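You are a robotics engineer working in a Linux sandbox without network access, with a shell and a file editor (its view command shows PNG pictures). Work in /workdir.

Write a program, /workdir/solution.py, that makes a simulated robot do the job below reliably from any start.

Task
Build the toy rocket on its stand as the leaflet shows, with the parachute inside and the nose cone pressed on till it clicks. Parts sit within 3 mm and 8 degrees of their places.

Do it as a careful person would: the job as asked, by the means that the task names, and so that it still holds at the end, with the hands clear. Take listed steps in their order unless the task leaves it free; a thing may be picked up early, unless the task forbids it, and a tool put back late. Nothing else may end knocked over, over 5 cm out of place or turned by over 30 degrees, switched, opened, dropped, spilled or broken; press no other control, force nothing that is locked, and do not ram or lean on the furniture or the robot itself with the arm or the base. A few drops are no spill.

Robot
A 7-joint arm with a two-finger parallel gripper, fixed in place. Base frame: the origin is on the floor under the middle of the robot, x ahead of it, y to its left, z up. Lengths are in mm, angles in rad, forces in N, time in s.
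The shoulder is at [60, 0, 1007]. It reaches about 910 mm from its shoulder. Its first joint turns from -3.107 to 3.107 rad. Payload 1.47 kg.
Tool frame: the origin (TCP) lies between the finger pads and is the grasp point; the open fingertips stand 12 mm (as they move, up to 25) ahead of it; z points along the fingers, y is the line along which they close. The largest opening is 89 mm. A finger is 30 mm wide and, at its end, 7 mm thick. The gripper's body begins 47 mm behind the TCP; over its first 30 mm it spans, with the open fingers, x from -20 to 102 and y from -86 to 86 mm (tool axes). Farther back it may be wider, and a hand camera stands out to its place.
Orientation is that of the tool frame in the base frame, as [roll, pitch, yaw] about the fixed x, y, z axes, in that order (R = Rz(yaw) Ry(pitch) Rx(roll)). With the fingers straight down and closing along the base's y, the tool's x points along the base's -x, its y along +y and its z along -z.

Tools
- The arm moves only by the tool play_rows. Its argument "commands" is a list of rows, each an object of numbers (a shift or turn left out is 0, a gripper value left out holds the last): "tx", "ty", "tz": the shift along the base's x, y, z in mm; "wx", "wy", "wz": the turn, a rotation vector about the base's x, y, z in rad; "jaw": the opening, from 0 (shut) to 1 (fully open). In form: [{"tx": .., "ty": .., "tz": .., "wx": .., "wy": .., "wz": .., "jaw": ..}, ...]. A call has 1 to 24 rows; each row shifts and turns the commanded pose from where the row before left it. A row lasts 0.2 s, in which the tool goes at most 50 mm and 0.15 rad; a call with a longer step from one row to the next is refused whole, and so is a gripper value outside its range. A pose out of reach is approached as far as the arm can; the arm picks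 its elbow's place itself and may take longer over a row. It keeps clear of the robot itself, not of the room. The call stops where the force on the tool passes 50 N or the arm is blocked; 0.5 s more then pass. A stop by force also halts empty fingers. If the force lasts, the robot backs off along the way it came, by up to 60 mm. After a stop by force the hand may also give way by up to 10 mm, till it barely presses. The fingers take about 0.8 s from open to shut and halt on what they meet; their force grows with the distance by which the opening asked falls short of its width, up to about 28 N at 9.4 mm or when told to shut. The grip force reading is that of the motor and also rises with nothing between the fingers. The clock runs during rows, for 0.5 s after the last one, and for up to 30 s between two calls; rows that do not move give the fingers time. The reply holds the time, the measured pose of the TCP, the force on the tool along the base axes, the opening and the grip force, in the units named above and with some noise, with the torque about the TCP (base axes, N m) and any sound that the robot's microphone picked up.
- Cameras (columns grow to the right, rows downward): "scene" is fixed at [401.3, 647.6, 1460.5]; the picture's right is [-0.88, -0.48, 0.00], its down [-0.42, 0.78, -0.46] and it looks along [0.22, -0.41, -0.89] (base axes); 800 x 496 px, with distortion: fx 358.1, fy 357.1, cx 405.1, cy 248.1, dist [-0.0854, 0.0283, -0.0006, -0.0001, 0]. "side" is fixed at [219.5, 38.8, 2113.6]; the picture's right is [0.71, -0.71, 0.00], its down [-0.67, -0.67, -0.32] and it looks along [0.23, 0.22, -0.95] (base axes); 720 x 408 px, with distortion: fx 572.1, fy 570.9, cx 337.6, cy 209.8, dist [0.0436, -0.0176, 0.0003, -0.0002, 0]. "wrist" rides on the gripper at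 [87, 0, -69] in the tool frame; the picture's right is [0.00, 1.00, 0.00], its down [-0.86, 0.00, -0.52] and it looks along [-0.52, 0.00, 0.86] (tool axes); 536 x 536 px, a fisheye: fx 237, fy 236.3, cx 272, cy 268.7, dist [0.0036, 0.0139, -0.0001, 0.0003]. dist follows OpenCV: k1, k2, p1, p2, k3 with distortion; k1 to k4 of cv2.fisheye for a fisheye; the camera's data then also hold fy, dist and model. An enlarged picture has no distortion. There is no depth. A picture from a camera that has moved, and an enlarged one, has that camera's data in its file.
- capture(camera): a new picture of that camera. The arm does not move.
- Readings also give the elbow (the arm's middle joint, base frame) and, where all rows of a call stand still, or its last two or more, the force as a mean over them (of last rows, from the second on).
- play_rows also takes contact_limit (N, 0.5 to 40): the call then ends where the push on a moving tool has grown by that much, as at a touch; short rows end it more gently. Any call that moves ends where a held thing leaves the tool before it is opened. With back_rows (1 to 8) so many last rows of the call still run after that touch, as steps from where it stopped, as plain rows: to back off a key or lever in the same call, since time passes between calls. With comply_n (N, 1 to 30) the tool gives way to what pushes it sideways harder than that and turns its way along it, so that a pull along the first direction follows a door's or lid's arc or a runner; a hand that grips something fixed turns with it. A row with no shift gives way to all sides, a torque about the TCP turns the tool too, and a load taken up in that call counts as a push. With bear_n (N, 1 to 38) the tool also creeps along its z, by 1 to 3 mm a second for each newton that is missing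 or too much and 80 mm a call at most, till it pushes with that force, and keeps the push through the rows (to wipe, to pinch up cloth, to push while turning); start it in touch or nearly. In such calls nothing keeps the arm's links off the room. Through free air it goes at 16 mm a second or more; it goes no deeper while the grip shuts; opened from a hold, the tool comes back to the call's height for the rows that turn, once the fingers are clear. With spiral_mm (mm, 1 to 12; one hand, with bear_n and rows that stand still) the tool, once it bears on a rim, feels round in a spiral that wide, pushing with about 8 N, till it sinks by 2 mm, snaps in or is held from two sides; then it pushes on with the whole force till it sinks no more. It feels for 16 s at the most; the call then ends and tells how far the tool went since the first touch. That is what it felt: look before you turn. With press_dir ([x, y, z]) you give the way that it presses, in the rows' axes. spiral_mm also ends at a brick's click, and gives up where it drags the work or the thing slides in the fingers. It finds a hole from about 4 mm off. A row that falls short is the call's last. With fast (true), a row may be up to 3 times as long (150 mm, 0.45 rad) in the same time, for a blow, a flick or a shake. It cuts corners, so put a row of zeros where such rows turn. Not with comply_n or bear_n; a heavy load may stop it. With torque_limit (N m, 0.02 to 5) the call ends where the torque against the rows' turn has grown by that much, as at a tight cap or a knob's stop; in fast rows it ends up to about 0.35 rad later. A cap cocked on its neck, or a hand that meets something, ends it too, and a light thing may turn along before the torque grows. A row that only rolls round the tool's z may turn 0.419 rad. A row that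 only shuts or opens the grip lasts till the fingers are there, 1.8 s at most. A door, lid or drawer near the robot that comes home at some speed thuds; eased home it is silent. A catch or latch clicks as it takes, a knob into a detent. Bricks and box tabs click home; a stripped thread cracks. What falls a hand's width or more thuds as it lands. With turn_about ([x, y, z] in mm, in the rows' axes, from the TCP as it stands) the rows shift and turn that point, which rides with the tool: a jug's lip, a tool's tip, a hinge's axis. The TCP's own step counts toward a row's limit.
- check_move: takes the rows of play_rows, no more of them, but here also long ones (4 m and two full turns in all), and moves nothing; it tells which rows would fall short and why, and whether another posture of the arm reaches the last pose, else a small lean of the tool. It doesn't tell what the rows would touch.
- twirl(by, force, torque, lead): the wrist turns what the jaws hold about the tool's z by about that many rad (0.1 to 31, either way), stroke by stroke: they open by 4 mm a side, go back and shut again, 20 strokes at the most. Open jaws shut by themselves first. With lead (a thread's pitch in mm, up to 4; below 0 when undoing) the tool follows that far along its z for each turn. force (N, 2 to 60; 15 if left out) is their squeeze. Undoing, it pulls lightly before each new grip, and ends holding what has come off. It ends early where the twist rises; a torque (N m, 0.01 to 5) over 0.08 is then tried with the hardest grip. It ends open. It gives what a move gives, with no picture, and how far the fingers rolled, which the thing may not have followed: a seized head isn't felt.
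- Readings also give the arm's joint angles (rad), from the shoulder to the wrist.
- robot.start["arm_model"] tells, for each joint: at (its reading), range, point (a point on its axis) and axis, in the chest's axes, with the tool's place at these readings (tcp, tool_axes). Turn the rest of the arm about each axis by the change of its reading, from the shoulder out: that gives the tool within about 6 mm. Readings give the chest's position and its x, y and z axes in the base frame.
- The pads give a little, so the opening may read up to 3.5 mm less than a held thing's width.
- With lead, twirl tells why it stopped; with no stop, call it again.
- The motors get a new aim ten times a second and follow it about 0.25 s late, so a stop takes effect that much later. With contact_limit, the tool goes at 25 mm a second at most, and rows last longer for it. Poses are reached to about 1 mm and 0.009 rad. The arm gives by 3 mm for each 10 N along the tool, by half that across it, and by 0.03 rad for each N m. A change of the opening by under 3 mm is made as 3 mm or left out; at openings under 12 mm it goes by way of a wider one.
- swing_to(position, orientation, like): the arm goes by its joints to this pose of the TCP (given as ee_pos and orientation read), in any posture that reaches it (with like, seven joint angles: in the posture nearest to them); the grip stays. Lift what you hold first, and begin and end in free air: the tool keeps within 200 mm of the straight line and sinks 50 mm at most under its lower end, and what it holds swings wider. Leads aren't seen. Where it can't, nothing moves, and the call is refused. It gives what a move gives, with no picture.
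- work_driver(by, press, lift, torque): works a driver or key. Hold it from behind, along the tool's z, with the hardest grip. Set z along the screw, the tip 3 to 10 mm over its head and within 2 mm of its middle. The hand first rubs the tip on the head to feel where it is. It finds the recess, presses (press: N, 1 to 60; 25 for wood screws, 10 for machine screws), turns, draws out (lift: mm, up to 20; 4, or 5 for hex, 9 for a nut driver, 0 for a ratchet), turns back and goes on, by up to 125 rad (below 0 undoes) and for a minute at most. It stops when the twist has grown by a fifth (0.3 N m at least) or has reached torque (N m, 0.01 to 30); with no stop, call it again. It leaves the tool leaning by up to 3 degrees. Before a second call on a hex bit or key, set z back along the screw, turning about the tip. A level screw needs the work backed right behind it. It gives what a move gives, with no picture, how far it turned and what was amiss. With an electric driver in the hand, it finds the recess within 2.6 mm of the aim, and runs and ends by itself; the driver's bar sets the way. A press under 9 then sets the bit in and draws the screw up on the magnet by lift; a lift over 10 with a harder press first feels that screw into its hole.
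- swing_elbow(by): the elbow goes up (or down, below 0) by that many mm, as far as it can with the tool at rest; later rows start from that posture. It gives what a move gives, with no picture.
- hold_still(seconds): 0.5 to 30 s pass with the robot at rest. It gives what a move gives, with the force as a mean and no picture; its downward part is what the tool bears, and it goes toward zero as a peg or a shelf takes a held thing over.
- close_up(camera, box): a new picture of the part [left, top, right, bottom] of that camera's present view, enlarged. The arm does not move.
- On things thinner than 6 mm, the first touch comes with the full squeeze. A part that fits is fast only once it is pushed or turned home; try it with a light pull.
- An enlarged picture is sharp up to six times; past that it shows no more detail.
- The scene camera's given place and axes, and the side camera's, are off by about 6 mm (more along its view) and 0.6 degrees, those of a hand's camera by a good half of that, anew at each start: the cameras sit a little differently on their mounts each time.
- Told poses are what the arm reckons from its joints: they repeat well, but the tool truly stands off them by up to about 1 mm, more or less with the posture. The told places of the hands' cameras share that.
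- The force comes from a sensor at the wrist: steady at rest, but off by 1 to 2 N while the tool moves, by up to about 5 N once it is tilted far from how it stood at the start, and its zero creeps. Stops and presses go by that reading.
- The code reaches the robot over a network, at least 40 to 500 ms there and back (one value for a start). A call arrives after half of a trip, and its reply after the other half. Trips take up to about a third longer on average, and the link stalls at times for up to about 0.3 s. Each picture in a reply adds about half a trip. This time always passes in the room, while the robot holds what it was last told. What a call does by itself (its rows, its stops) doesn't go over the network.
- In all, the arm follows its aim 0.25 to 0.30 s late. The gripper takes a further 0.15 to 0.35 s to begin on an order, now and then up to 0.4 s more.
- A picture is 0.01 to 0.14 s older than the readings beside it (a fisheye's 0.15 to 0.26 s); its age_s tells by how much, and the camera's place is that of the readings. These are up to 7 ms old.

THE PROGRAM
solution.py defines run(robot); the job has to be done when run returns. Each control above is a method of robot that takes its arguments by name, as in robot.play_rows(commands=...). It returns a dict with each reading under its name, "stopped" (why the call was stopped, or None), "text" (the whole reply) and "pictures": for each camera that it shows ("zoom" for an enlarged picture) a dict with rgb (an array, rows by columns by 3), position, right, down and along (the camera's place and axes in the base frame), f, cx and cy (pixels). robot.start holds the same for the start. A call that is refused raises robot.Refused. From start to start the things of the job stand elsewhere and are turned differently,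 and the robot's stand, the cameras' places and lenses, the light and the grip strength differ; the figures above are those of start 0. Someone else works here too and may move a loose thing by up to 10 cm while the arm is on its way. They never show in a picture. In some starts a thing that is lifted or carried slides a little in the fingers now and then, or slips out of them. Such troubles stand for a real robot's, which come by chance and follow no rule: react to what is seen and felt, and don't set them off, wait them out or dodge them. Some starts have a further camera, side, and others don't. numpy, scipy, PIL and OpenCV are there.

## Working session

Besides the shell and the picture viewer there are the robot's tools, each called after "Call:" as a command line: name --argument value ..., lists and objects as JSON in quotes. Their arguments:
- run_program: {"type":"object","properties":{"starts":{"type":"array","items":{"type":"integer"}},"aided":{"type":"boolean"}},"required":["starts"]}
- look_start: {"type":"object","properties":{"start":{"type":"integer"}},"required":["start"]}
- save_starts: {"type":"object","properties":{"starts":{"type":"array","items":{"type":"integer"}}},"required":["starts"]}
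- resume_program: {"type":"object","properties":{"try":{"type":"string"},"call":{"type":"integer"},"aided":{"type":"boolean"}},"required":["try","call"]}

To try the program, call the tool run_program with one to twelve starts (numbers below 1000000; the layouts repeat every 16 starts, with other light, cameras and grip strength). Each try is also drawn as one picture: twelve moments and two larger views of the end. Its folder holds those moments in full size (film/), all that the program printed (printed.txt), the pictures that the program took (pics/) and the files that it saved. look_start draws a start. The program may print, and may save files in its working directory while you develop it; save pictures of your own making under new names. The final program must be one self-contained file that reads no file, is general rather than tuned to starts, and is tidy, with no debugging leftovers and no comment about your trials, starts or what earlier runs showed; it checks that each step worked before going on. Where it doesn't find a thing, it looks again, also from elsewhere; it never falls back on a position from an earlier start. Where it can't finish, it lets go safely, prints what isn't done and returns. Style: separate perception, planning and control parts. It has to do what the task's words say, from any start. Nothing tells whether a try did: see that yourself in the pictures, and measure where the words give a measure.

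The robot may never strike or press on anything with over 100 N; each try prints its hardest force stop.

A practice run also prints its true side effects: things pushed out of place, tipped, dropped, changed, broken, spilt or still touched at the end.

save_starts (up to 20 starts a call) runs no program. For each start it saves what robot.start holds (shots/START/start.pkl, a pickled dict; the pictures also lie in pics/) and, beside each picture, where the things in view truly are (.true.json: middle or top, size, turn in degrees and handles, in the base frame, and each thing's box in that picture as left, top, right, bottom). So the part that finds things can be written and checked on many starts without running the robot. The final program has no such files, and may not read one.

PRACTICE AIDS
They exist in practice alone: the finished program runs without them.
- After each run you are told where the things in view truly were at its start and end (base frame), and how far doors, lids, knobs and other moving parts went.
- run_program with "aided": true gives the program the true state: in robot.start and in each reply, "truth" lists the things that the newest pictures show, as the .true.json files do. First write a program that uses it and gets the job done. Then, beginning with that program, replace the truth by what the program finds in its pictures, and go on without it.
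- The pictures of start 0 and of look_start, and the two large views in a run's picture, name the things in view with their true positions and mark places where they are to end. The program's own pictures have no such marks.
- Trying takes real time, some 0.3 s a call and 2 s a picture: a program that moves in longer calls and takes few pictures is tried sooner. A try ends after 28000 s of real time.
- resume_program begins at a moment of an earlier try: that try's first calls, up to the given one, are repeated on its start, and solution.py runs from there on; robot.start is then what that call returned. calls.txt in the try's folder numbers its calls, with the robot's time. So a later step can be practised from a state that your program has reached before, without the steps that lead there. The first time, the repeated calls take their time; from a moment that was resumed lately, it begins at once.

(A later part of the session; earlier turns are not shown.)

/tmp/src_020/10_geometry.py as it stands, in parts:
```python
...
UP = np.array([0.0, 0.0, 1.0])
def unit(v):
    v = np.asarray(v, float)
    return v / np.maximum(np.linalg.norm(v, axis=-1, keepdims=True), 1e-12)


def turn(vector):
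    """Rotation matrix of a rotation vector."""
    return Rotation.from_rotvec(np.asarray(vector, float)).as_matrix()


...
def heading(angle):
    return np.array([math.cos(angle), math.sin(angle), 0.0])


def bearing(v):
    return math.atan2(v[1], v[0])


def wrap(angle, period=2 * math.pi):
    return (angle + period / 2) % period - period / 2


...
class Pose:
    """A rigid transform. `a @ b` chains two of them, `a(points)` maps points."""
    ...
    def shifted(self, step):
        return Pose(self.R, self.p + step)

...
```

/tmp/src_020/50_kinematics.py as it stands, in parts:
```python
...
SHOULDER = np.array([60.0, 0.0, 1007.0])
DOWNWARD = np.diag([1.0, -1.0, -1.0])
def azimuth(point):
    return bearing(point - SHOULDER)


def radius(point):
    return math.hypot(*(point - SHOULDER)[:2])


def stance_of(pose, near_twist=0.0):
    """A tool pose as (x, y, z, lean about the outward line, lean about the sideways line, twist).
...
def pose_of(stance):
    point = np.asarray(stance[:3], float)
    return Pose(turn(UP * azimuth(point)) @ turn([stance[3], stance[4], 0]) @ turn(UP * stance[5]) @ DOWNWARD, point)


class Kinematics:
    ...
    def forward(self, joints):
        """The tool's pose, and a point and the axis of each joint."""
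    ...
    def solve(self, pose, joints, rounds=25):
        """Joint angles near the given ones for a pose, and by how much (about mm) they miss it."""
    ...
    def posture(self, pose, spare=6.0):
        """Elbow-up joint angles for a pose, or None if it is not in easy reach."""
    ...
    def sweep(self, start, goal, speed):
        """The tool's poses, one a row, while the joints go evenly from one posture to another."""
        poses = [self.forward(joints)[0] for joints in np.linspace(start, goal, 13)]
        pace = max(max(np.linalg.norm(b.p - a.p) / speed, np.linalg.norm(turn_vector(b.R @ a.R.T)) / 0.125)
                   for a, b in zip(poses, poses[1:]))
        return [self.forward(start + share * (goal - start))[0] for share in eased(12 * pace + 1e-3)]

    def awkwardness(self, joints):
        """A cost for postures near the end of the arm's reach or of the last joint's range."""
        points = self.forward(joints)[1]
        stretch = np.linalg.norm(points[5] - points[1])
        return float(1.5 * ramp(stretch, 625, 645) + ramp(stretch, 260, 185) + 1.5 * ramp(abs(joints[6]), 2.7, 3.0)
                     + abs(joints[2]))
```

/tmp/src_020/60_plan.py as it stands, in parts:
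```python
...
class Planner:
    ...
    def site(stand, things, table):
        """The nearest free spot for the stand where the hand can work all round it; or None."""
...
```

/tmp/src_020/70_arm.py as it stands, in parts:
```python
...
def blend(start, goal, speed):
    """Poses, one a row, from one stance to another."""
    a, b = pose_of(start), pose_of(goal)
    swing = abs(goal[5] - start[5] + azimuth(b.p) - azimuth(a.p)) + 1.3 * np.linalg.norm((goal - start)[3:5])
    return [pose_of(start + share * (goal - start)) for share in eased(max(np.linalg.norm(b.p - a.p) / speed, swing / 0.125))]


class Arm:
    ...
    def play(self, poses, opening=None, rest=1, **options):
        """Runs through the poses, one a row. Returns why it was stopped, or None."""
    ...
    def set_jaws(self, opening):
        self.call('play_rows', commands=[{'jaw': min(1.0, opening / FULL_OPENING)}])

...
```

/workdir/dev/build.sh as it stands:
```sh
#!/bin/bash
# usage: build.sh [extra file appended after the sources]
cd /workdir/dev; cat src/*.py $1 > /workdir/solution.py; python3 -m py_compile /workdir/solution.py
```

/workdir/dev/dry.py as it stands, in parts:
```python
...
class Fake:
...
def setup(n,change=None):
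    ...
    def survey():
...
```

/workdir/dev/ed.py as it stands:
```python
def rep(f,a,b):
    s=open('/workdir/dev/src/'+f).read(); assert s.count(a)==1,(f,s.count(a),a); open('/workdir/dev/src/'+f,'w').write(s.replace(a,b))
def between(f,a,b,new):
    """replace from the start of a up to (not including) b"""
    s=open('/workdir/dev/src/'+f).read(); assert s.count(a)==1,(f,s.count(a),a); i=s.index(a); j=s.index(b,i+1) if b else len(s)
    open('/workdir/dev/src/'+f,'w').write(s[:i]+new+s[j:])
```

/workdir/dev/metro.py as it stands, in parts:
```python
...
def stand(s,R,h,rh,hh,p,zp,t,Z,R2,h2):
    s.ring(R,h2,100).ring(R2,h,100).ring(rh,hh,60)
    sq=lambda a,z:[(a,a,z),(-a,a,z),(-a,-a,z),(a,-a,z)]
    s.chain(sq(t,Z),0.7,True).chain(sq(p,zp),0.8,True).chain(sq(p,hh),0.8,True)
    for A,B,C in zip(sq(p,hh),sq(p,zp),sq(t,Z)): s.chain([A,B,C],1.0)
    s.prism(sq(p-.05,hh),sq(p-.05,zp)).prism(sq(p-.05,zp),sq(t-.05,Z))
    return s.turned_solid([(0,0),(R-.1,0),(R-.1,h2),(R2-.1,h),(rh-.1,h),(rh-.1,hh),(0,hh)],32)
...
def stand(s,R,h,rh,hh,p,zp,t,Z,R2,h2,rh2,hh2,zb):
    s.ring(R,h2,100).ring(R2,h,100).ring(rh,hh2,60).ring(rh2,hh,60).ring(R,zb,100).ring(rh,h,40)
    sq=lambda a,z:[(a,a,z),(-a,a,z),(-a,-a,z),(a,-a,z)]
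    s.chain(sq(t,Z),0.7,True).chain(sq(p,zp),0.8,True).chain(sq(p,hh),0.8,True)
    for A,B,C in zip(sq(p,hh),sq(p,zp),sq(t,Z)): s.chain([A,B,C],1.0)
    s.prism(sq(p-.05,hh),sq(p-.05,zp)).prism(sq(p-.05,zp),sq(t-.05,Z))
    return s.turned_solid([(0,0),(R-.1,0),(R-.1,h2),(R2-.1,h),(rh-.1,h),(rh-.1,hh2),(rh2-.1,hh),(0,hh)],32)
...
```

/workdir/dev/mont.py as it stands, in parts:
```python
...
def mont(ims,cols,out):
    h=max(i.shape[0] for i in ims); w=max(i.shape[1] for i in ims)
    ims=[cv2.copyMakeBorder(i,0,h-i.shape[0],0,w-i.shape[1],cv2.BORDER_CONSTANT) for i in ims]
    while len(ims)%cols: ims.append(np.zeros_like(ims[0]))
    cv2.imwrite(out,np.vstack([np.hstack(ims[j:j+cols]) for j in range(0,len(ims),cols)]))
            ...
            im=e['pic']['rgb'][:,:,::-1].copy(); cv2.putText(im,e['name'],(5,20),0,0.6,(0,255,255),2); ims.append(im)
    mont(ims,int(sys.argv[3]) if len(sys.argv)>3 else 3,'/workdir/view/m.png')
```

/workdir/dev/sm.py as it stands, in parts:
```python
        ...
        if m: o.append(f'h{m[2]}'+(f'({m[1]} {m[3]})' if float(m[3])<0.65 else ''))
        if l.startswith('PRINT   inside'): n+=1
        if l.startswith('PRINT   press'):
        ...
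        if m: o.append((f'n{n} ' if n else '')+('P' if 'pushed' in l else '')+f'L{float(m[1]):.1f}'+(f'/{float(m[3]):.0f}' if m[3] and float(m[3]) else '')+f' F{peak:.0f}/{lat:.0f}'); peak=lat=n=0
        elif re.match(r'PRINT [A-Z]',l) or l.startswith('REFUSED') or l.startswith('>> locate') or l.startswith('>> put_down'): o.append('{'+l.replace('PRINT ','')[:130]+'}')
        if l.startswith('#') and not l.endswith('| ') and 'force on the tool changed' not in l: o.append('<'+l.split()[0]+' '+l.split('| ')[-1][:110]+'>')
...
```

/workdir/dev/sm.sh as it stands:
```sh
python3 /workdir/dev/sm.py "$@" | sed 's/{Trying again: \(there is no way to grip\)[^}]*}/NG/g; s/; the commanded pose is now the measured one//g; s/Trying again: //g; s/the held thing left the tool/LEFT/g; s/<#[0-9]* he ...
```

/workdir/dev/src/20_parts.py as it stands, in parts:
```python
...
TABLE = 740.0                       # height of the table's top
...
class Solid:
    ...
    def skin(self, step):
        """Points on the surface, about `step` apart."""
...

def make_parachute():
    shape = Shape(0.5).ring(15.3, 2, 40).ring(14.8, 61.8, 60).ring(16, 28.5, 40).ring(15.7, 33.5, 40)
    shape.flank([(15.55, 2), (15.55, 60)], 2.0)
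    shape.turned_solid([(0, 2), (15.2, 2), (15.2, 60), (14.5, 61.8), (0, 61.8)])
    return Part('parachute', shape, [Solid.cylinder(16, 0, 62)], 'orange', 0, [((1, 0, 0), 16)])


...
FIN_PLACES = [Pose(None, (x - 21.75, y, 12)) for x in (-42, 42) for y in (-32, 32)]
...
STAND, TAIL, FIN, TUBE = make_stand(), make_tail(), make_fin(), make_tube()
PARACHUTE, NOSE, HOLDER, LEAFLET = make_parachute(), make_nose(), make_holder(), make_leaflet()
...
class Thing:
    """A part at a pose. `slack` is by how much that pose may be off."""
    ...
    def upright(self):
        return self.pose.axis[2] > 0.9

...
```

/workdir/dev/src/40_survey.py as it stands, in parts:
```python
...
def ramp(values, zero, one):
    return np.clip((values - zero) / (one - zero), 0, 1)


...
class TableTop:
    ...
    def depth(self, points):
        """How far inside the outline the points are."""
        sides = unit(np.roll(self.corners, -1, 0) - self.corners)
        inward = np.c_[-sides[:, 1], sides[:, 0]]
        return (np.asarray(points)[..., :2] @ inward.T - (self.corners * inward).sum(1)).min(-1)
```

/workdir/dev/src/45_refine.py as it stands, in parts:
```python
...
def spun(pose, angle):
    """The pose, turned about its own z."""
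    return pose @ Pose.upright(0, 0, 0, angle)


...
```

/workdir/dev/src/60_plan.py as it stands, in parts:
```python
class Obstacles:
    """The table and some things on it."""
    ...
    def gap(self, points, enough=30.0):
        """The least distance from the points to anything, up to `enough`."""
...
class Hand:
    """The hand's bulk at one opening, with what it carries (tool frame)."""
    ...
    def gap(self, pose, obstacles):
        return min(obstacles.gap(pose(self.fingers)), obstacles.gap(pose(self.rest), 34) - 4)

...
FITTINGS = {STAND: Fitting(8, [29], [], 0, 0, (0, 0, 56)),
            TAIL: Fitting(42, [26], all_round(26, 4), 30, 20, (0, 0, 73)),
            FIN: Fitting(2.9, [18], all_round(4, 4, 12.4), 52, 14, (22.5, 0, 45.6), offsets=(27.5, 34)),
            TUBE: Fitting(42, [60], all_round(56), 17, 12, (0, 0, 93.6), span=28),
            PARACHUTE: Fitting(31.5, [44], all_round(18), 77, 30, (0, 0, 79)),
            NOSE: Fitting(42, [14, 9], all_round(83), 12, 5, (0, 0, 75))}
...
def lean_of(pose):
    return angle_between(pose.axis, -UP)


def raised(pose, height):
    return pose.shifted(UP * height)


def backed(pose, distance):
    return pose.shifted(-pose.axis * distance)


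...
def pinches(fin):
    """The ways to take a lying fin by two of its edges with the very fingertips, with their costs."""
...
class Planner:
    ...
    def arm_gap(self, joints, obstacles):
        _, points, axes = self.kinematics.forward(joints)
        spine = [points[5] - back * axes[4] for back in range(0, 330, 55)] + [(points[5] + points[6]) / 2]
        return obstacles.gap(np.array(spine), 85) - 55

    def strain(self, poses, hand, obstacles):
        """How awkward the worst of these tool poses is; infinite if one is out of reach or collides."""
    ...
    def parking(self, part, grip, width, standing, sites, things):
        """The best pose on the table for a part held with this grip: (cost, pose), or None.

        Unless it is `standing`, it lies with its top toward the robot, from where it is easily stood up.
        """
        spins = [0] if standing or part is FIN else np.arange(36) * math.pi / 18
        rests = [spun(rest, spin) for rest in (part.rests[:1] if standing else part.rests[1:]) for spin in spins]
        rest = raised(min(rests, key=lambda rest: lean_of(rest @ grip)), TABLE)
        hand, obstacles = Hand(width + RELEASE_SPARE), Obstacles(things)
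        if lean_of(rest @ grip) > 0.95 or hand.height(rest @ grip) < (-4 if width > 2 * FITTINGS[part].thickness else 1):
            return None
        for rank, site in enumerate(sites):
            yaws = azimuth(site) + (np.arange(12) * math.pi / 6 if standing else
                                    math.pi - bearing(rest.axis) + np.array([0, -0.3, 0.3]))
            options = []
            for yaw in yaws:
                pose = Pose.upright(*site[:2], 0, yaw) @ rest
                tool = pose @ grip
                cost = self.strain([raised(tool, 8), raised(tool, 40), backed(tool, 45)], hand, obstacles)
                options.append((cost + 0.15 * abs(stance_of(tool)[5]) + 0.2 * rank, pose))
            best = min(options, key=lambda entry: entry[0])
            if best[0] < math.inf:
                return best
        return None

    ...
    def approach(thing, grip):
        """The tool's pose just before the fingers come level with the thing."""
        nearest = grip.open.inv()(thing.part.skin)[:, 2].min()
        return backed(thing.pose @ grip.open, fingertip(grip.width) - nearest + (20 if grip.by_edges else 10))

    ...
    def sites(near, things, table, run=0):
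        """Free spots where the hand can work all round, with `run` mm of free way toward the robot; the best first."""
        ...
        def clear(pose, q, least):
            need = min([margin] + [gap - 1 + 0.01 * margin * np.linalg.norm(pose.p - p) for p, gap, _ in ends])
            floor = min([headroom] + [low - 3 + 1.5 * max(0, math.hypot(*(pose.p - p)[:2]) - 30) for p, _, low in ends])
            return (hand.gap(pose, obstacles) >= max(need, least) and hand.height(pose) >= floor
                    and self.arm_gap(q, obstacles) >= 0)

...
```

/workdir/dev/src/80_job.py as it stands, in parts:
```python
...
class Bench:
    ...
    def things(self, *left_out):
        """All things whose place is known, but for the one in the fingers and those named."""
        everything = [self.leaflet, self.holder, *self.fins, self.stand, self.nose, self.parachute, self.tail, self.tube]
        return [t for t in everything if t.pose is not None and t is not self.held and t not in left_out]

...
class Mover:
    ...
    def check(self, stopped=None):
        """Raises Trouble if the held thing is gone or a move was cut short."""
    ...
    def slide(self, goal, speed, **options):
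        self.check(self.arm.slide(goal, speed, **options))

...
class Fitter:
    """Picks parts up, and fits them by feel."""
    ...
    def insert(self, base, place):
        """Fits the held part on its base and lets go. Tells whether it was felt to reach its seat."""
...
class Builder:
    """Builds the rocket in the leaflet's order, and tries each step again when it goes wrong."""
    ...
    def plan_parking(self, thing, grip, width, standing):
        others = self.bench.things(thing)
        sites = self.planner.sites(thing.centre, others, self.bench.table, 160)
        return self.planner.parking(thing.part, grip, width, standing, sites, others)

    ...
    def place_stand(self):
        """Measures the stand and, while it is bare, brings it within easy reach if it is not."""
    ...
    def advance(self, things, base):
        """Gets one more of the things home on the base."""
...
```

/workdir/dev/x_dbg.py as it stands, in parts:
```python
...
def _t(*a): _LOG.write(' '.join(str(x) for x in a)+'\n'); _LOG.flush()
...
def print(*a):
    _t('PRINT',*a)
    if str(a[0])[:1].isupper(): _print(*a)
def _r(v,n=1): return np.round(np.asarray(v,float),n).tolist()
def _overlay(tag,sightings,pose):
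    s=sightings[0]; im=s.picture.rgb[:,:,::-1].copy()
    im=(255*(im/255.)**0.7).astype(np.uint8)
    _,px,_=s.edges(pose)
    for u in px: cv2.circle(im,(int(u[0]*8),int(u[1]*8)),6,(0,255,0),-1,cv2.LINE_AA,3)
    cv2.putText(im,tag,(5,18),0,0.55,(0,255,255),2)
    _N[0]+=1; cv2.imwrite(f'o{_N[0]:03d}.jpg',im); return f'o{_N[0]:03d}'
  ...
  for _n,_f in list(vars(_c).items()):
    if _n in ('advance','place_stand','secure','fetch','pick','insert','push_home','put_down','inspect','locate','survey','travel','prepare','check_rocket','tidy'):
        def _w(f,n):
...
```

```bash
cd /workdir/dev && cat > fuzz.py <<'EOF'
"""fuzz.py KIND SEED COUNT: dry run of one step with the part lying at a random place"""
from dry import *
kind,seed,count=sys.argv[1],int(sys.argv[2]),int(sys.argv[3])
def seat(b,t,base,place): t.base,t.place,t.pose,t.home,t.slack=base,place,base.pose@place,True,1.0
for k in range(seed,seed+count):
    rng=np.random.default_rng(k); n=k%16
    robot,B=setup(n); b=B.bench; B.scout.survey(); B.place_stand()
    for t in b.things(b.leaflet): t.slack=1.0
    name,where=kind.split(':')
    order=['tail','fin','tube','parachute','nose']; i=order.index(name)
    if i>0: seat(b,b.tail,b.stand,FITTINGS[TAIL].places[0])
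    for j,f in enumerate(b.fins):
        if i>1 or (i==1 and j<3): seat(b,f,b.tail,FITTINGS[FIN].places[j])
    if i>2: seat(b,b.tube,b.tail,FITTINGS[TUBE].places[0])
    if i>3: seat(b,b.parachute,b.tube,FITTINGS[PARACHUTE].places[0])
    t=b.fins[3] if name=='fin' else getattr(b,name); base={'tail':b.stand,'fin':b.tail,'tube':b.tail}.get(name,b.tube)
    start=t.centre; t.base=None
    ob=Obstacles([Thing(o.part,o.pose,0.0) for o in b.things(t)])
    while True:
        rest=t.part.rests[rng.integers(1,len(t.part.rests))]
        if where=='flip': rest=Pose(turn([math.pi,0,0]),UP*t.part.height)
        if name!='fin': rest=spun(rest,rng.uniform(0,6.28))
        if where in('table','flip'):
            p=start+(b.stand.pose.p-start)*rng.uniform(0,1)+rng.normal(0,80,3); z=TABLE
        elif where=='holder': p=b.holder.pose([rng.uniform(-75,75),rng.uniform(-50,50),0]); z=TABLE+12
        elif where=='cheek': p=b.holder.pose(FIN_PLACES[rng.integers(4)]([26,0,0])+rng.uniform(-10,10,3)); z=TABLE+24
        else: p=b.stand.pose.p+heading(rng.uniform(0,6.28))*rng.uniform(30,55); z=TABLE+14
        pose=Pose.upright(p[0],p[1],z,rng.uniform(0,6.28))@rest
        if b.table.depth(p)>30 and ob.gap(pose(t.part.skin)+UP*3.5)>0.5: break
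    t.pose=pose; robot.log.clear(); t0=time.time(); r0=radius(t.centre); y0=np.degrees(wrap(bearing(pose.axis)-azimuth(t.centre)))
    try: B.advance(b.fins if name=='fin' else [t],base)
    except Trouble as e: robot.log.append('FAIL '+str(e))
    except Exception: robot.log.append(traceback.format_exc())
    print(k,f'r{r0:.0f} y{y0:.0f}',' '.join(robot.log),f'| {time.time()-t0:.0f}s',flush=True)
EOF
cat > fz.sh <<'EOF'
cd /workdir/dev
(python3 fuzz.py $1 ${4:-0} ${3:-16} > /tmp/a.txt 2>&1 &  python3 fuzz.py $2 ${4:-0} ${3:-16} > /tmp/b.txt 2>&1; wait)
for x in "$1 a" "$2 b"; do set -- $x; echo "== $1: $(grep -c FAIL /tmp/$2.txt) fails of $(wc -l < /tmp/$2.txt)"; grep -E "${G:-.}" /tmp/$2.txt | cut -c1-${W:-200}; done
EOF
time bash fz.sh fin:table fin:holder 20
```

```text
== fin:table: 0 fails of 20
0 r632 y-146 finE51 3/90 PUTL574 finE48 58/32 PUTU536 finb 0/0 | 6s
1 r454 y-148 finE48 58/32 PUTU630 finb 0/0 | 3s
2 r544 y167 finE48 58/32 PUTU523 finb 0/0 | 3s
3 r542 y166 finE48 58/32 PUTU495 finb 0/0 | 2s
4 r616 y77 finE51 3/90 PUTL499 finE48 58/32 PUTU456 finb 0/0 | 6s
5 r491 y121 finE51 8/90 PUTL492 finE48 58/32 PUTU461 finb 0/0 | 6s
6 r448 y-172 finE48 58/32 PUTU472 finb 0/0 | 3s
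7 r802 y28 finE48 23/113 PUTL492 finE48 58/32 PUTU467 finb 0/0 | 4s
8 r524 y32 finE51 8/90 PUTL499 finE48 58/32 PUTU479 finb 0/0 | 6s
9 r575 y44 finE51 8/90 PUTL487 finE48 58/32 PUTU454 finb 0/0 | 5s
10 r556 y108 finE51 3/90 PUTL512 finE48 58/32 PUTU474 finb 0/0 | 5s
11 r453 y-48 finE48 3/90 PUTL628 finE51 3/90 PUTL633 finE48 58/32 PUTU578 finb 0/0 | 7s
12 r368 y-140 finE48 58/32 PUTU608 finb 0/0 | 3s
13 r609 y-10 finE48 3/90 PUTL508 finE48 58/32 PUTU490 finb 0/0 | 4s
14 r450 y-85 finE48 58/32 PUTU478 finb 0/0 | 3s
15 r546 y-144 finE51 3/90 PUTL495 finE48 58/32 PUTU464 finb 0/0 | 5s
16 r557 y23 finE51 3/90 PUTL534 finE48 58/32 PUTU482 finb 0/0 | 6s
17 r543 y46 finE51 3/90 PUTL638 finE48 58/32 PUTU582 finb 0/0 | 4s
18 r668 y161 finE51 3/90 PUTL493 finE48 58/32 PUTU475 finb 0/0 | 5s
19 r507 y-130 finE51 3/90 PUTL512 finE48 58/32 PUTU495 finb 0/0 | 5s
== fin:holder: 4 fails of 20
0 r624 y-98 finE48 58/32 PUTU536 finb 0/0 | 3s
1 r508 y-13 finE51 3/90 PUTL638 finE48 58/32 PUTU630 finb 0/0 | 5s
2 r601 y-56 finE51 3/90 PUTL548 finE48 58/32 PUTU529 finb 0/0 | 5s
3 r470 y-117 finE44 9/83 PUTL479 finE48 58/32 PUTU461 finb 0/0 | 4s
4 r668 y-109 finE51 3/90 PUTL485 finE48 58/32 PUTU456 finb 0/0 | 5s
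5 r504 y-17 FAIL there is no way to grip the fin | 1s
6 r604 y4 finE51 3/90 PUTL501 finE48 58/32 PUTU470 finb 0/0 | 6s
7 r638 y60 FAIL there is no way to grip the fin | 1s
8 r614 y-16 finE51 3/90 PUTL510 finE48 58/32 PUTU464 finb 0/0 | 5s
9 r674 y80 finE51 3/90 PUTL500 finE48 58/32 PUTU477 finb 0/0 | 5s
10 r681 y-71 finE48 3/90 PUTL520 finE48 58/32 PUTU474 finb 0/0 | 4s
11 r579 y92 finE44 3/90 PUTL620 finE51 3/90 PUTL620 finE51 3/90 PUTL620 finE51 3/90 PUTL620 finE51 3/90 PUTL620 FAIL there is no way to fit the fin | 11s
12 r487 y95 finE51 3/90 PUTL606 finE51 3/90 PUTL619 finE51 3/90 PUTL619 finE51 3/90 PUTL619 finE51 3/90 PUTL619 FAIL there is no way to fit the fin | 12s
13 r677 y121 finE51 3/90 PUTL508 finE48 58/32 PUTU490 finb 0/0 | 4s
14 r662 y-23 finE51 3/90 PUTL533 finE48 58/32 PUTU502 finb 0/0 | 4s
15 r734 y-157 finE48 12/79 PUTL495 finE48 58/32 PUTU464 finb 0/0 | 4s
16 r671 y135 finE48 58/32 PUTU482 finb 0/0 | 2s
17 r546 y-129 finE48 58/32 PUTU582 finb 0/0 | 2s
18 r669 y-63 finE48 3/90 PUTL585 finE48 58/32 PUTU579 finb 0/0 | 4s
19 r491 y123 finE48 58/32 PUTU461 finb 0/0 | 2s
real	1m32.130s
user	3m0.541s
sys	0m0.326s
```

```bash
cd /workdir/dev && cat > /tmp/dbg1.py <<'EOF'
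import sys; sys.argv=['x','fin:holder',sys.argv[1],'1']; sys.path.insert(0,'/workdir/dev')
exec(open('/workdir/dev/fuzz.py').read())
print([(o.part.name[:5],round(radius(o.centre)),round(np.degrees(azimuth(o.centre)))) for o in b.things() if o.base is None])
ob=Obstacles(b.things(t))
for c,g in pinches(t):
    tool=t.pose@g.open
    if lean_of(tool)>0.95 and lean_of(g.shut)<0.7:
        h=Hand(g.opening); q=B.planner.kinematics.posture(tool)
        print(round(c,2),round(h.gap(tool,ob),1),round(h.gap(B.planner.approach(t,g),ob),1),q if q is None else (q.round(1),B.planner.arm_gap(q,ob)),B.plan_parking(t,g.shut,g.width,True))
EOF
python3 /tmp/dbg1.py 11; python3 /tmp/dbg1.py 12
```

```text
11 r579 y92 finE44 3/90 PUTL620 finE51 3/90 PUTL620 finE51 3/90 PUTL620 finE51 3/90 PUTL620 finE51 3/90 PUTL620 FAIL there is no way to fit the fin | 10s
[('leafl', 813, 35), ('fin h', 572, 5), ('fin', 602, 62), ('stand', 415, 31), ('nose ', 556, 45), ('parac', 319, 52), ('body ', 556, 35)]
0.38 -3.4 24.7 None (np.float64(0.5540192592512927), <solution.Pose object at 0x7f2bedf5f9b0>)
1.0 -0.9 26.5 None (np.float64(0.5528701932504527), <solution.Pose object at 0x7f2bedf5f2f0>)
1.52 1.2 28.0 None (np.float64(0.5519091846344094), <solution.Pose object at 0x7f2bedf5f470>)
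3.5 3.1 29.4 None (np.float64(0.5510430307158009), <solution.Pose object at 0x7f2bedf5f950>)
0.38 -32.3 -4.2 None (np.float64(0.1933135816673637), <solution.Pose object at 0x7f2bedf5ff50>)
1.0 -29.8 -2.4 None (np.float64(0.19332665849652583), <solution.Pose object at 0x7f2bedf5e750>)
1.52 -27.7 -0.9 None (np.float64(0.1933379476178684), <solution.Pose object at 0x7f2bedf5fe90>)
3.5 -25.8 0.5 None (np.float64(0.19334840843343695), <solution.Pose object at 0x7f2bedf5e6f0>)
12 r487 y95 finE51 3/90 PUTL606 finE51 3/90 PUTL619 finE51 3/90 PUTL619 finE51 3/90 PUTL619 finE51 3/90 PUTL619 FAIL there is no way to fit the fin | 11s
[('leafl', 756, -16), ('fin h', 494, -35), ('fin', 600, -60), ('stand', 489, -11), ('nose ', 359, -1), ('parac', 257, 3), ('body ', 405, 27)]
0.38 -3.4 24.7 None (np.float64(0.5537107295349063), <solution.Pose object at 0x7f36e88298b0>)
1.0 -0.9 26.5 None (np.float64(0.5525587942172314), <solution.Pose object at 0x7f36e8829d90>)
1.52 1.2 28.0 None (np.float64(0.5515954053674743), <solution.Pose object at 0x7f36e882a2d0>)
3.5 3.1 29.4 None (np.float64(0.550727121013929), <solution.Pose object at 0x7f36e882b470>)
0.38 -32.3 -4.2 None (np.float64(0.1928644968613884), <solution.Pose object at 0x7f36e882a9f0>)
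1.0 -29.8 -2.4 None (np.float64(0.19286718143670065), <solution.Pose object at 0x7f36e8829af0>)
1.52 -27.7 -0.9 None (np.float64(0.19286947375624006), <solution.Pose object at 0x7f36e882bbf0>)
3.5 -25.8 0.5 None (np.float64(0.19287157737285943), <solution.Pose object at 0x7f36e882acf0>)
```

```bash
cd /workdir/dev && cat > /tmp/dbg2.py <<'EOF'
import sys; sys.path.insert(0,'/workdir/dev')
from dry import *
K=Fake(0).K
print(K.limits.round(2).tolist())
for r in range(400,900,40):
    pose=pose_of([60+r,0,760,0,-1.01,0]); q=K.posture(pose)
    q2,m=K.solve(pose,[0,0.9,0,1.9,0,0,0],200); pts=K.forward(q2)[1]
    print(r,None if q is None else q.round(2),'|',q2.round(2),round(m,1),round(np.linalg.norm(pts[5]-pts[1])),pts[3].round(),pts[5].round())
EOF
python3 /tmp/dbg2.py
```

```text
[[-3.01, 3.01], [-1.98, 2.02], [-3.01, 3.01], [-0.01, 3.12], [-3.01, 3.01], [-1.62, 3.07], [-3.01, 3.01]]
400 [ 0.    0.84 -0.    2.82  0.   -1.53  0.  ] | [ 0.    0.84  0.    2.82  0.   -1.53  0.  ] 0.1 235 [ 314.    0. 1162.] [210.  -0. 827.]
440 [ 0.    0.8  -0.    2.72  0.   -1.39  0.  ] | [ 0.    0.8  -0.    2.72  0.   -1.39  0.  ] 0.0 262 [ 307.    0. 1173.] [251.  -0. 827.]
480 [ 0.    0.78 -0.    2.62 -0.   -1.27  0.  ] | [ 0.    0.78 -0.    2.62  0.   -1.27  0.  ] 0.0 293 [ 304.    0. 1178.] [291.  -0. 827.]
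520 [ 0.    0.79 -0.    2.5  -0.   -1.16  0.  ] | [ 0.    0.79 -0.    2.5   0.   -1.16  0.  ] 0.1 325 [ 304.    0. 1177.] [330.  -0. 827.]
560 [ 0.    0.8  -0.    2.38 -0.   -1.05  0.  ] | [ 0.    0.8  -0.    2.38  0.   -1.05  0.  ] 0.0 359 [ 308.    0. 1172.] [371.  -0. 827.]
600 [ 0.    0.84 -0.    2.24 -0.   -0.95  0.  ] | [ 0.    0.84 -0.    2.24  0.   -0.95  0.  ] 0.0 394 [ 313.    0. 1164.] [411.  -0. 827.]
640 [ 0.    0.88 -0.    2.1  -0.   -0.85  0.  ] | [ 0.    0.88 -0.    2.1   0.   -0.85  0.  ] 0.0 430 [ 320.    0. 1153.] [451.  -0. 827.]
680 [ 0.    0.94 -0.    1.94 -0.   -0.75  0.  ] | [ 0.    0.94 -0.    1.94  0.   -0.75  0.  ] 0.3 466 [ 327.    0. 1138.] [490.  -0. 827.]
720 [ 0.    1.01 -0.    1.77 -0.   -0.64  0.  ] | [ 0.    1.01 -0.    1.77  0.   -0.65  0.  ] 0.3 504 [ 336.    0. 1119.] [530.  -0. 827.]
760 [ 0.    1.09 -0.    1.57 -0.   -0.53  0.  ] | [ 0.    1.09 -0.    1.57  0.   -0.53  0.  ] 0.3 541 [ 344.    0. 1096.] [570.  -0. 827.]
800 [ 0.    1.2  -0.    1.34 -0.   -0.41  0.  ] | [ 0.    1.2  -0.    1.34  0.   -0.41  0.  ] 0.4 579 [ 352.    0. 1065.] [610.  -0. 827.]
840 [ 0.    1.35 -0.    1.03 -0.   -0.25  0.  ] | [ 0.    1.35 -0.    1.03  0.   -0.24  0.  ] 0.0 617 [ 357.   -0. 1020.] [651.  -0. 827.]
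880 None | [ 0.    1.6  -0.    0.53  0.    0.    0.  ] 8.3 648 [351.  -0. 945.] [683.  -0. 829.]
```

```bash
cd /workdir/dev && cat >> /tmp/dbg1.py <<'EOF'
K=B.planner.kinematics
for c,g in pinches(t):
    tool=t.pose@g.open
    if lean_of(tool)>0.95 and lean_of(g.shut)<0.7 and 1.4<c<1.6:
        goal=stance_of(tool); print(goal.round(2))
        joints = np.array([azimuth(tool.p), 0.2, 0, 1.9, 0, math.pi - 2.1, np.clip(-goal[5], -3, 3)])
        home = stance_of(K.forward(joints)[0], goal[5])
        for share in (0.25, 0.5, 0.75):
            joints, m = K.solve(pose_of(home + share * (goal - home)), joints, 3); print(joints.round(2),round(m,1))
        joints, m = K.solve(tool,joints); print(joints.round(2),m)
EOF
python3 /tmp/dbg1.py 11 | tail -10
```

```text
[ 3.4329e+02  5.3026e+02  7.6841e+02 -3.3000e-01 -9.5000e-01 -2.7000e-01]
[ 1.12  0.18 -0.02  2.13 -0.15  0.6   0.41] 1.0
[ 1.29  0.27 -0.23  2.26 -0.61  0.17  0.85] 3.3
[ 2.19  0.83 -1.33  2.18 -1.11 -0.46  1.71] 41.1
[ 2.22  1.45 -1.25  2.23 -0.38 -0.71  1.65] 0.004266056217776731
[ 3.4329e+02  5.3026e+02  7.6841e+02 -3.3000e-01 -9.5000e-01  2.8700e+00]
[ 1.12  0.18 -0.02  2.13 -0.15  0.6  -2.73] 1.0
[ 1.29  0.27 -0.23  2.26 -0.61  0.17 -2.29] 3.3
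[ 2.19  0.83 -1.33  2.18 -1.1  -0.46 -1.43] 41.1
[ 2.22  1.45 -1.25  2.23 -0.38 -0.71 -1.49] 0.004236015945737774
```

```bash
cd /workdir/dev && cat > /tmp/e3.py <<'EOF'
import sys; sys.path.insert(0,'/workdir/dev')
from ed import *
rep('50_kinematics.py',"""        for share in (0.25, 0.5, 0.75):
            joints, _ = self.solve(pose_of(home + share * (goal - home)), joints, 3)
""","""        for forth, aside in ((0.4, 0), (0.8, 0), (0.9, 0.3), (0.95, 0.65)):      # the lean to the side comes last
            joints, _ = self.solve(pose_of(home + np.array([forth] * 3 + [aside, forth, 1]) * (goal - home)), joints, 3)
""")
EOF
python3 /tmp/e3.py; bash build.sh x_none.py; cat > /tmp/dbg3.py <<'EOF'
import sys; sys.path.insert(0,'/workdir/dev')
from dry import *
K=Fake(0).K
def old(pose):
    goal=stance_of(pose); joints = np.array([azimuth(pose.p), 0.2, 0, 1.9, 0, math.pi - 2.1, np.clip(-goal[5], -3, 3)])
    home = stance_of(K.forward(joints)[0], goal[5])
    for share in (0.25, 0.5, 0.75): joints, _ = K.solve(pose_of(home + share * (goal - home)), joints, 3)
    joints, miss = K.solve(pose, joints); points = K.forward(joints)[1]; stretch = np.linalg.norm(points[5] - points[1])
    return joints if miss<1 and abs(joints[2]) < 1.5 and joints[1] < 1.4 and 185 < stretch < 642.9 else None
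for lean in (0.4,0.7,1.01):
  print('lean',lean)
  for r in (450,550,650,750):
    o=[]
    for d in range(0,181,20):
        pose=pose_of([60+r,0,770,lean*math.sin(math.radians(d)),-lean*math.cos(math.radians(d)),0]); q=K.posture(pose); p=old(pose)
        o.append(('  - ' if p is None else '%4.1f'%p[2])+'/'+('   -      ' if q is None else '%4.1f,%4.1f '%(q[2],q[4])))
    print(r,''.join(o))
EOF
python3 /tmp/dbg3.py
```

```text
lean 0.4
450 -0.0/-0.0,-0.0  0.5/ 0.7, 0.5  0.3/ 0.6, 0.8  0.2/ 0.3, 0.8  0.1/ 0.2, 0.6  0.1/ 0.1, 0.5  0.0/ 0.1, 0.4  0.0/ 0.1, 0.2  0.0/ 0.0, 0.1  0.0/ 0.0, 0.0 
550 -0.0/-0.0,-0.0  0.2/ 0.3, 0.2  0.2/ 0.4, 0.4  0.2/ 0.3, 0.5  0.1/ 0.2, 0.4  0.1/ 0.2, 0.4  0.1/ 0.1, 0.3  0.0/ 0.1, 0.2  0.0/ 0.0, 0.1  0.0/ 0.0, 0.0 
650 -0.0/-0.0,-0.0  0.1/ 0.2, 0.1  0.2/ 0.3, 0.2  0.2/ 0.3, 0.3  0.1/ 0.2, 0.3  0.1/ 0.2, 0.3  0.1/ 0.1, 0.2   - /   -        - /   -        - /   -      
750 -0.0/ 0.0,-0.0  0.1/ 0.1, 0.1  0.1/ 0.2, 0.2  0.1/ 0.2, 0.2   - /   -        - /   -        - /   -        - /   -        - /   -        - /   -      
lean 0.7
450 -0.0/-0.0,-0.0  0.2/ 0.3,-0.5  0.2/ 1.0,-0.4  0.1/ 0.7, 1.1  0.1/ 0.3, 0.9  0.1/ 0.2, 0.7  0.0/ 0.1, 0.5  0.0/ 0.1, 0.3  0.0/ 0.0, 0.1  0.0/ 0.0, 0.0 
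550 -0.0/-0.0,-0.0  1.1/ 0.5,-0.3  0.5/ 0.9, 0.0  0.3/ 0.7, 0.7  0.2/ 0.4, 0.7  0.1/ 0.2, 0.5  0.1/ 0.2, 0.4  0.1/ 0.1, 0.3  0.0/ 0.1, 0.1   - /   -      
650 -0.0/-0.0,-0.0  0.6/ 0.5,-0.1  0.5/ 0.8, 0.2  0.3/ 0.6, 0.5  0.2/ 0.4, 0.5  0.1/ 0.3, 0.4   - /   -        - /   -        - /   -        - /   -      
750 -0.0/-0.0,-0.0  0.4/ 0.4, 0.0  0.4/ 0.6, 0.2  0.3/ 0.5, 0.3   - /   -        - /   -        - /   -        - /   -        - /   -        - /   -      
lean 1.01
450 -0.0/-0.0, 0.0 -0.0/ 0.0,-0.6  0.1/ 0.2,-1.2  0.1/ 1.2, 0.1  0.1/ 0.3, 1.0  0.1/ 0.2, 0.7  0.1/ 0.1, 0.5  0.0/ 0.1, 0.3  0.0/ 0.1, 0.2 -0.0/-0.0, 0.0 
550 -0.0/-0.0,-0.0  0.2/ 0.2,-0.6  0.4/ 0.9,-1.2  0.3/ 1.1, 0.3  0.2/ 0.5, 0.8  0.1/ 0.3, 0.6  0.1/ 0.2, 0.5   - /   -        - /   -        - /   -      
650 -0.0/-0.0,-0.0  1.2/ 0.4,-0.6  0.6/ 1.0,-0.6  0.4/ 1.0, 0.4  0.2/ 0.5, 0.6   - /   -        - /   -        - /   -        - /   -        - /   -      
750 -0.0/-0.0,-0.0  1.0/ 0.6,-0.5  0.7/ 1.0,-0.2  0.4/ 0.8, 0.4   - /   -        - /   -        - /   -        - /   -        - /   -        - /   -      
```

```bash
cd /workdir/dev && cat > /tmp/e4.py <<'EOF'
import sys; sys.path.insert(0,'/workdir/dev')
from ed import *
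between('50_kinematics.py',"""        goal = stance_of(pose)
        joints = np.array([azimuth""","    def sweep(",'''        goal, found = stance_of(pose), []
        first = np.array([azimuth(pose.p), 0.2, 0, 1.9, 0, math.pi - 2.1, np.clip(-goal[5], -3, 3)])
        home = stance_of(self.forward(first)[0], goal[5])
        for lag in (0, 0.7):        # the wrist's dead point may be passed by leaning aside last
            joints = first
            for share in (0.25, 0.5, 0.75, 0.9):
                aside = max(0, share - lag) / (1 - lag)
                joints, _ = self.solve(pose_of(home + np.array([share] * 3 + [aside, share, 1]) * (goal - home)), joints, 3)
            joints, miss = self.solve(pose, joints)
            points = self.forward(joints)[1]
            stretch = np.linalg.norm(points[5] - points[1])
            if miss < 1.0 and abs(joints[2]) < 1.5 and joints[1] < 1.4 and 185 < stretch < 648.9 - spare:
                found.append(joints)
            if abs(joints[2]) < 0.5:
                break
        return min(found, key=lambda joints: abs(joints[2]), default=None)

''')
EOF
python3 /tmp/e4.py; bash build.sh x_none.py; python3 /tmp/dbg3.py | tail -10;  G='FAIL|Trace|Trying' bash fz.sh fin:table fin:holder 40 11
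```

```text
lean 0.7
450 -0.0/-0.0,-0.0  0.2/ 0.2, 2.4  0.2/ 0.2, 1.8  0.1/ 0.1, 1.3  0.1/ 0.1, 1.0  0.1/ 0.1, 0.7  0.0/ 0.0, 0.5  0.0/ 0.0, 0.3  0.0/ 0.0, 0.2  0.0/ 0.0, 0.0 
550 -0.0/-0.0,-0.0  1.1/ 0.7, 0.0  0.5/ 0.5, 1.4  0.3/ 0.3, 1.1  0.2/ 0.2, 0.8  0.1/ 0.1, 0.6  0.1/ 0.1, 0.4  0.1/ 0.1, 0.3  0.0/ 0.0, 0.1   - /   -      
650 -0.0/-0.0,-0.0  0.6/ 0.6, 0.1  0.5/ 0.5, 0.9  0.3/ 0.3, 0.8  0.2/ 0.2, 0.7  0.1/ 0.1, 0.5   - /   -        - /   -        - /   -        - /   -      
750 -0.0/-0.0,-0.0  0.4/ 0.4, 0.4  0.4/ 0.4, 0.6  0.3/ 0.3, 0.6   - /   -        - /   -        - /   -        - /   -        - /   -        - /   -      
lean 1.01
450 -0.0/-0.0, 0.0 -0.0/ 0.0, 2.5  0.1/ 0.1, 2.0  0.1/ 0.1, 1.5  0.1/ 0.1, 1.1  0.1/ 0.1, 0.8  0.1/ 0.1, 0.6  0.0/ 0.0, 0.4  0.0/ 0.0, 0.2 -0.0/-0.0, 0.0 
550 -0.0/-0.0,-0.0  0.2/ 0.2, 2.5  0.4/ 0.4, 1.9  0.3/ 0.3, 1.4  0.2/ 0.2, 1.0  0.1/ 0.1, 0.7  0.1/ 0.1, 0.6   - /   -        - /   -        - /   -      
650 -0.0/-0.0,-0.0  1.2/ 0.6,-0.4  0.6/ 0.7, 1.6  0.4/ 0.4, 1.1  0.2/ 0.2, 0.9   - /   -        - /   -        - /   -        - /   -        - /   -      
750 -0.0/-0.0,-0.0  1.0/ 0.7,-0.3  0.7/ 0.7, 1.0  0.4/ 0.4, 0.9   - /   -        - /   -        - /   -        - /   -        - /   -        - /   -      
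== fin:table: 3 fails of 40
11 r453 y-48 finE48 3/90 PUTL628 finE51 3/90 PUTL633 finE51 3/90 PUTL633 finE51 3/90 PUTL633 finE51 3/90 PUTL633 FAIL there is no way to fit the fin | 13s
35 r649 y60 FAIL there is no way to grip the fin | 1s
41 r884 y-138 FAIL there is no way to grip the fin | 0s
== fin:holder: 2 fails of 40
29 r691 y1 FAIL there is no way to grip the fin | 1s
35 r476 y-36 finE48 3/90 FAIL there is no place for the fin | 2s
```

```bash
cd /workdir/dev && cat > /tmp/e5.py <<'EOF'
import sys; sys.path.insert(0,'/workdir/dev')
from ed import *
rep('50_kinematics.py',"""            if miss < 1.0 and abs(joints[2]) < 1.5 and joints[1] < 1.4 and 185 < stretch < 648.9 - spare:
                found.append(joints)
            if abs(joints[2]) < 0.5:
                break
        return min(found, key=lambda joints: abs(joints[2]), default=None)
""","""            if miss < 1.0 and (np.abs(joints[[1, 2, 4]]) < [1.45, 1.5, 1.9]).all() and 185 < stretch < 648.9 - spare:
                found.append(joints)
            if abs(joints[2]) < 0.5 and abs(joints[4]) < 1.2:
                break
        return min(found, key=self.awkwardness, default=None)
""")
rep('50_kinematics.py',"""                     + abs(joints[2]))""","""                     + abs(joints[2]) + ramp(abs(joints[4]), 0.9, 1.9))""")
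rep('60_plan.py',"""                options.append((cost + 0.15 * abs(stance_of(tool)[5]) + 0.2 * rank, pose))
""","""                if not standing and cost < math.inf:
                    later = Pose.upright(*site[:2], TABLE + 20, bearing(-pose.axis)) @ Pose(turn([0, -1, 0]) @ DOWNWARD)
                    cost += self.strain([backed(later, 15), backed(later, 75)], hand, obstacles)
                options.append((cost + 0.15 * abs(stance_of(tool)[5]) + 0.2 * rank, pose))
""")
EOF
python3 /tmp/e5.py; bash build.sh x_none.py; cat > /tmp/map.py <<'EOF'
import sys; args=sys.argv[1:]; sys.path.insert(0,'/workdir/dev')
src=open('/workdir/dev/fuzz.py').read().replace("t.pose=pose;","t.pose=pose; P0=pose;")
ims=[]
for a in args:
    kind,k=a.rsplit(':',1); sys.argv=['x',kind,k,'1']; exec(src)
    im=np.full((520,520,3),255,np.uint8)
    f=lambda p:(np.c_[260-np.asarray(p)[:,1]*0.36+ b.table.corners[:,1].mean()*0.36,500-np.asarray(p)[:,0]*0.42]).astype(np.int32)
    f=lambda p:(np.c_[260-(np.asarray(p)[:,1]-P0.p[1]*0.6)*0.5,510-np.asarray(p)[:,0]*0.5]).astype(np.int32)
    cv2.polylines(im,[f(b.table.corners)],True,(200,100,0))
    for o in b.things(t)+[Thing(t.part,P0)]:
        for s in o.solids: cv2.polylines(im,[cv2.convexHull(f(s.skin(6)))],True,(0,0,255) if o.pose is P0 else (0,0,0))
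    cv2.circle(im,tuple(f([SHOULDER])[0].tolist()),5,(0,0,0),-1)
    for s in B.planner.sites(P0.p,b.things(t),b.table,160): cv2.circle(im,tuple(f([s])[0].tolist()),3,(0,160,0),-1)
    cv2.putText(im,a,(5,15),0,0.5,(0,0,0)); ims.append(im)
from mont import mont
mont(ims,3,'/workdir/view/m.png')
EOF
python3 /tmp/map.py fin:table:11 fin:table:35 fin:holder:29 fin:holder:35 fin:holder:5 fin:holder:7
```

```text
11 r453 y-48 finE48 3/90 PUTL620 finE48 58/32 PUTU578 finb 0/0 | 6s
35 r649 y60 FAIL there is no way to grip the fin | 1s
29 r691 y1 FAIL there is no way to grip the fin | 1s
35 r476 y-36 finE48 3/90 FAIL there is no place for the fin | 2s
5 r504 y-17 FAIL there is no way to grip the fin | 1s
7 r638 y60 FAIL there is no way to grip the fin | 1s
```

View /workdir/view/m.png

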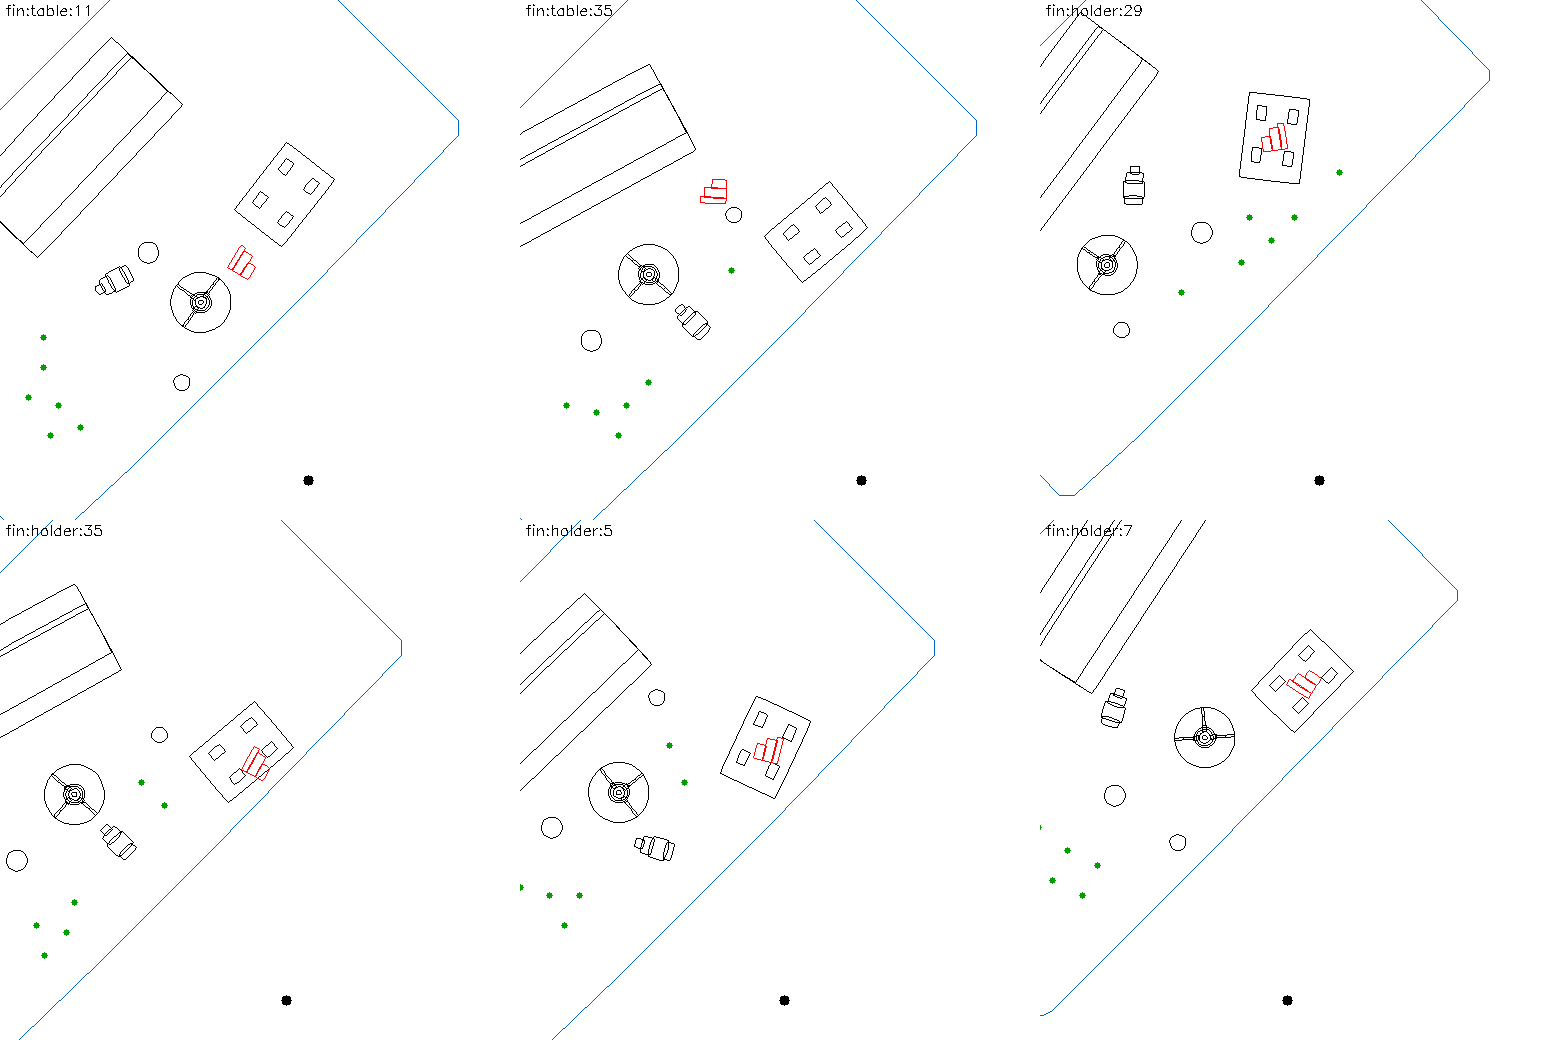

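```bash
cd /workdir/dev && cat > /tmp/e6.py <<'EOF'
s=open('/workdir/dev/x_dbg.py').read()
s=s.replace("'prepare','check_rocket','tidy')","'park','study','drag')")
s+='''
_ff=fit_fallen
def fit_fallen(part,pose,sightings,solids):
    t=_time.time(); p,sh=_ff(part,pose,sightings,solids)
    n=_overlay(f'fallen {part.name} {sh:.2f}',sightings[:1],p); _overlay('',sightings[1:],p)
    _pk.dump(dict(kind='fallen',part=part.name,pose=(pose.R,pose.p),out=(p.R,p.p),datas=[s.picture.data for s in sightings],cams=[(s.picture.pose.R,s.picture.pose.p) for s in sightings],screens=[s.screens for s in sightings],solids=[(s.spans,s.turned,s.pose.R,s.pose.p) for s in solids]),open(n+'.pkl','wb'))
    _t('  fallen',n,part.name,'share %.2f'%sh,'centre',_r(p(part.centre)),'up',_r(p.R[2],2),'%.0fs'%(_time.time()-t)); return p,sh
_pick=Fitter.pick
def _pick2(self,thing,grip):
    _t('  grip',thing.part.name[:4],'E%.0f'%grip.width if grip.by_edges else 'S','%.0f/%.0f'%(math.degrees(lean_of(thing.pose@grip.open)),math.degrees(lean_of(grip.shut))),'r%.0f'%radius(thing.centre))
    return _pick(self,thing,grip)
Fitter.pick=_pick2
'''
open('/workdir/dev/x_dbg.py','w').write(s)
s=open('/workdir/dev/sm.py').read()
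s=s.replace("""        if l.startswith('PRINT   inside')""","""        m=re.match(r'  fallen (o\\d+) .* share (\\S+) centre (\\[.*\\]) up (\\[.*\\])',l)
        if m: o.append(f"FALLEN {m[1]} {m[2]} z{ast.literal_eval(m[3])[2]:.0f} {m[4].replace(' ','')}")
        if l.startswith('  grip') and (' E' in l or 'fin' not in l and 'nose' not in l and int(l.split()[3].split('/')[1])>45): o.append('G'+l[11:])
        if l.startswith('PRINT   inside')""")
s=s.replace("or l.startswith('>> put_down'): o.append('{'+l.replace('PRINT ','')[:130]+'}')","or l.startswith('>> put_down') or l.startswith('>> drag'): o.append('{'+l.replace('PRINT ','').replace('>> ','')[:130]+'}')")
open('/workdir/dev/sm.py','w').write(s)
EOF
python3 /tmp/e6.py; cat > x_drop.py <<'EOF'

# ---- practice only: lets parts go in mid-air, to have fallen parts to recover
_DROPS={'fin':1}; _STOP_AFTER='fin'; _done={}
_ins=Fitter.insert
def _ins2(self,base,place):
    b,arm=self.bench,self.arm; t=b.held
    if _done.get(id(t),0)<_DROPS.get(t.part.name,0):
        _done[id(t)]=_done.get(id(t),0)+1
        rng=np.random.default_rng(int(abs(arm.pose.p).sum()*10))
        arm.slide(raised(arm.aim,75),20)
        way=(base.pose.p-arm.aim.p)*[1,1,0]; share=rng.uniform(0,0.9)**1.5
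        arm.play(blend(arm.stance,arm.stance+np.r_[way*share+UP*15,0,0,0],35),rest=0)
        arm.play([arm.aim.shifted(unit(way)*12*k) for k in range(1,5)],opening=b.grip.width+25); arm.set_jaws(0)
        self.mover.check()
    return _ins(self,base,place)
Fitter.insert=_ins2
_adv=Builder.advance
def _adv2(self,things,base):
    if _STOP_AFTER=='fin' and things[0].part not in (TAIL,FIN): return
    return _adv(self,things,base)
Builder.advance=_adv2
EOF
cat x_dbg.py x_drop.py > /tmp/x.py; bash build.sh /tmp/x.py; sed -i "s/; s\/  \*\/ \/g'/; s\/ slipped out of the fingers\/ SLIP\/g; s\/  *\/ \/g'/" sm.sh; cat sm.sh
```

```text
python3 /workdir/dev/sm.py "$@" | sed 's/{Trying again: \(there is no way to grip\)[^}]*}/NG/g; s/; the commanded pose is now the measured one//g; s/Trying again: //g; s/the held thing left the tool/LEFT/g; s/<#[0-9]* heard: snap>/SNAP/g; s/ slipped out of the fingers/ SLIP/g; s/  */ /g' | cut -c1-${W:-1100}
```

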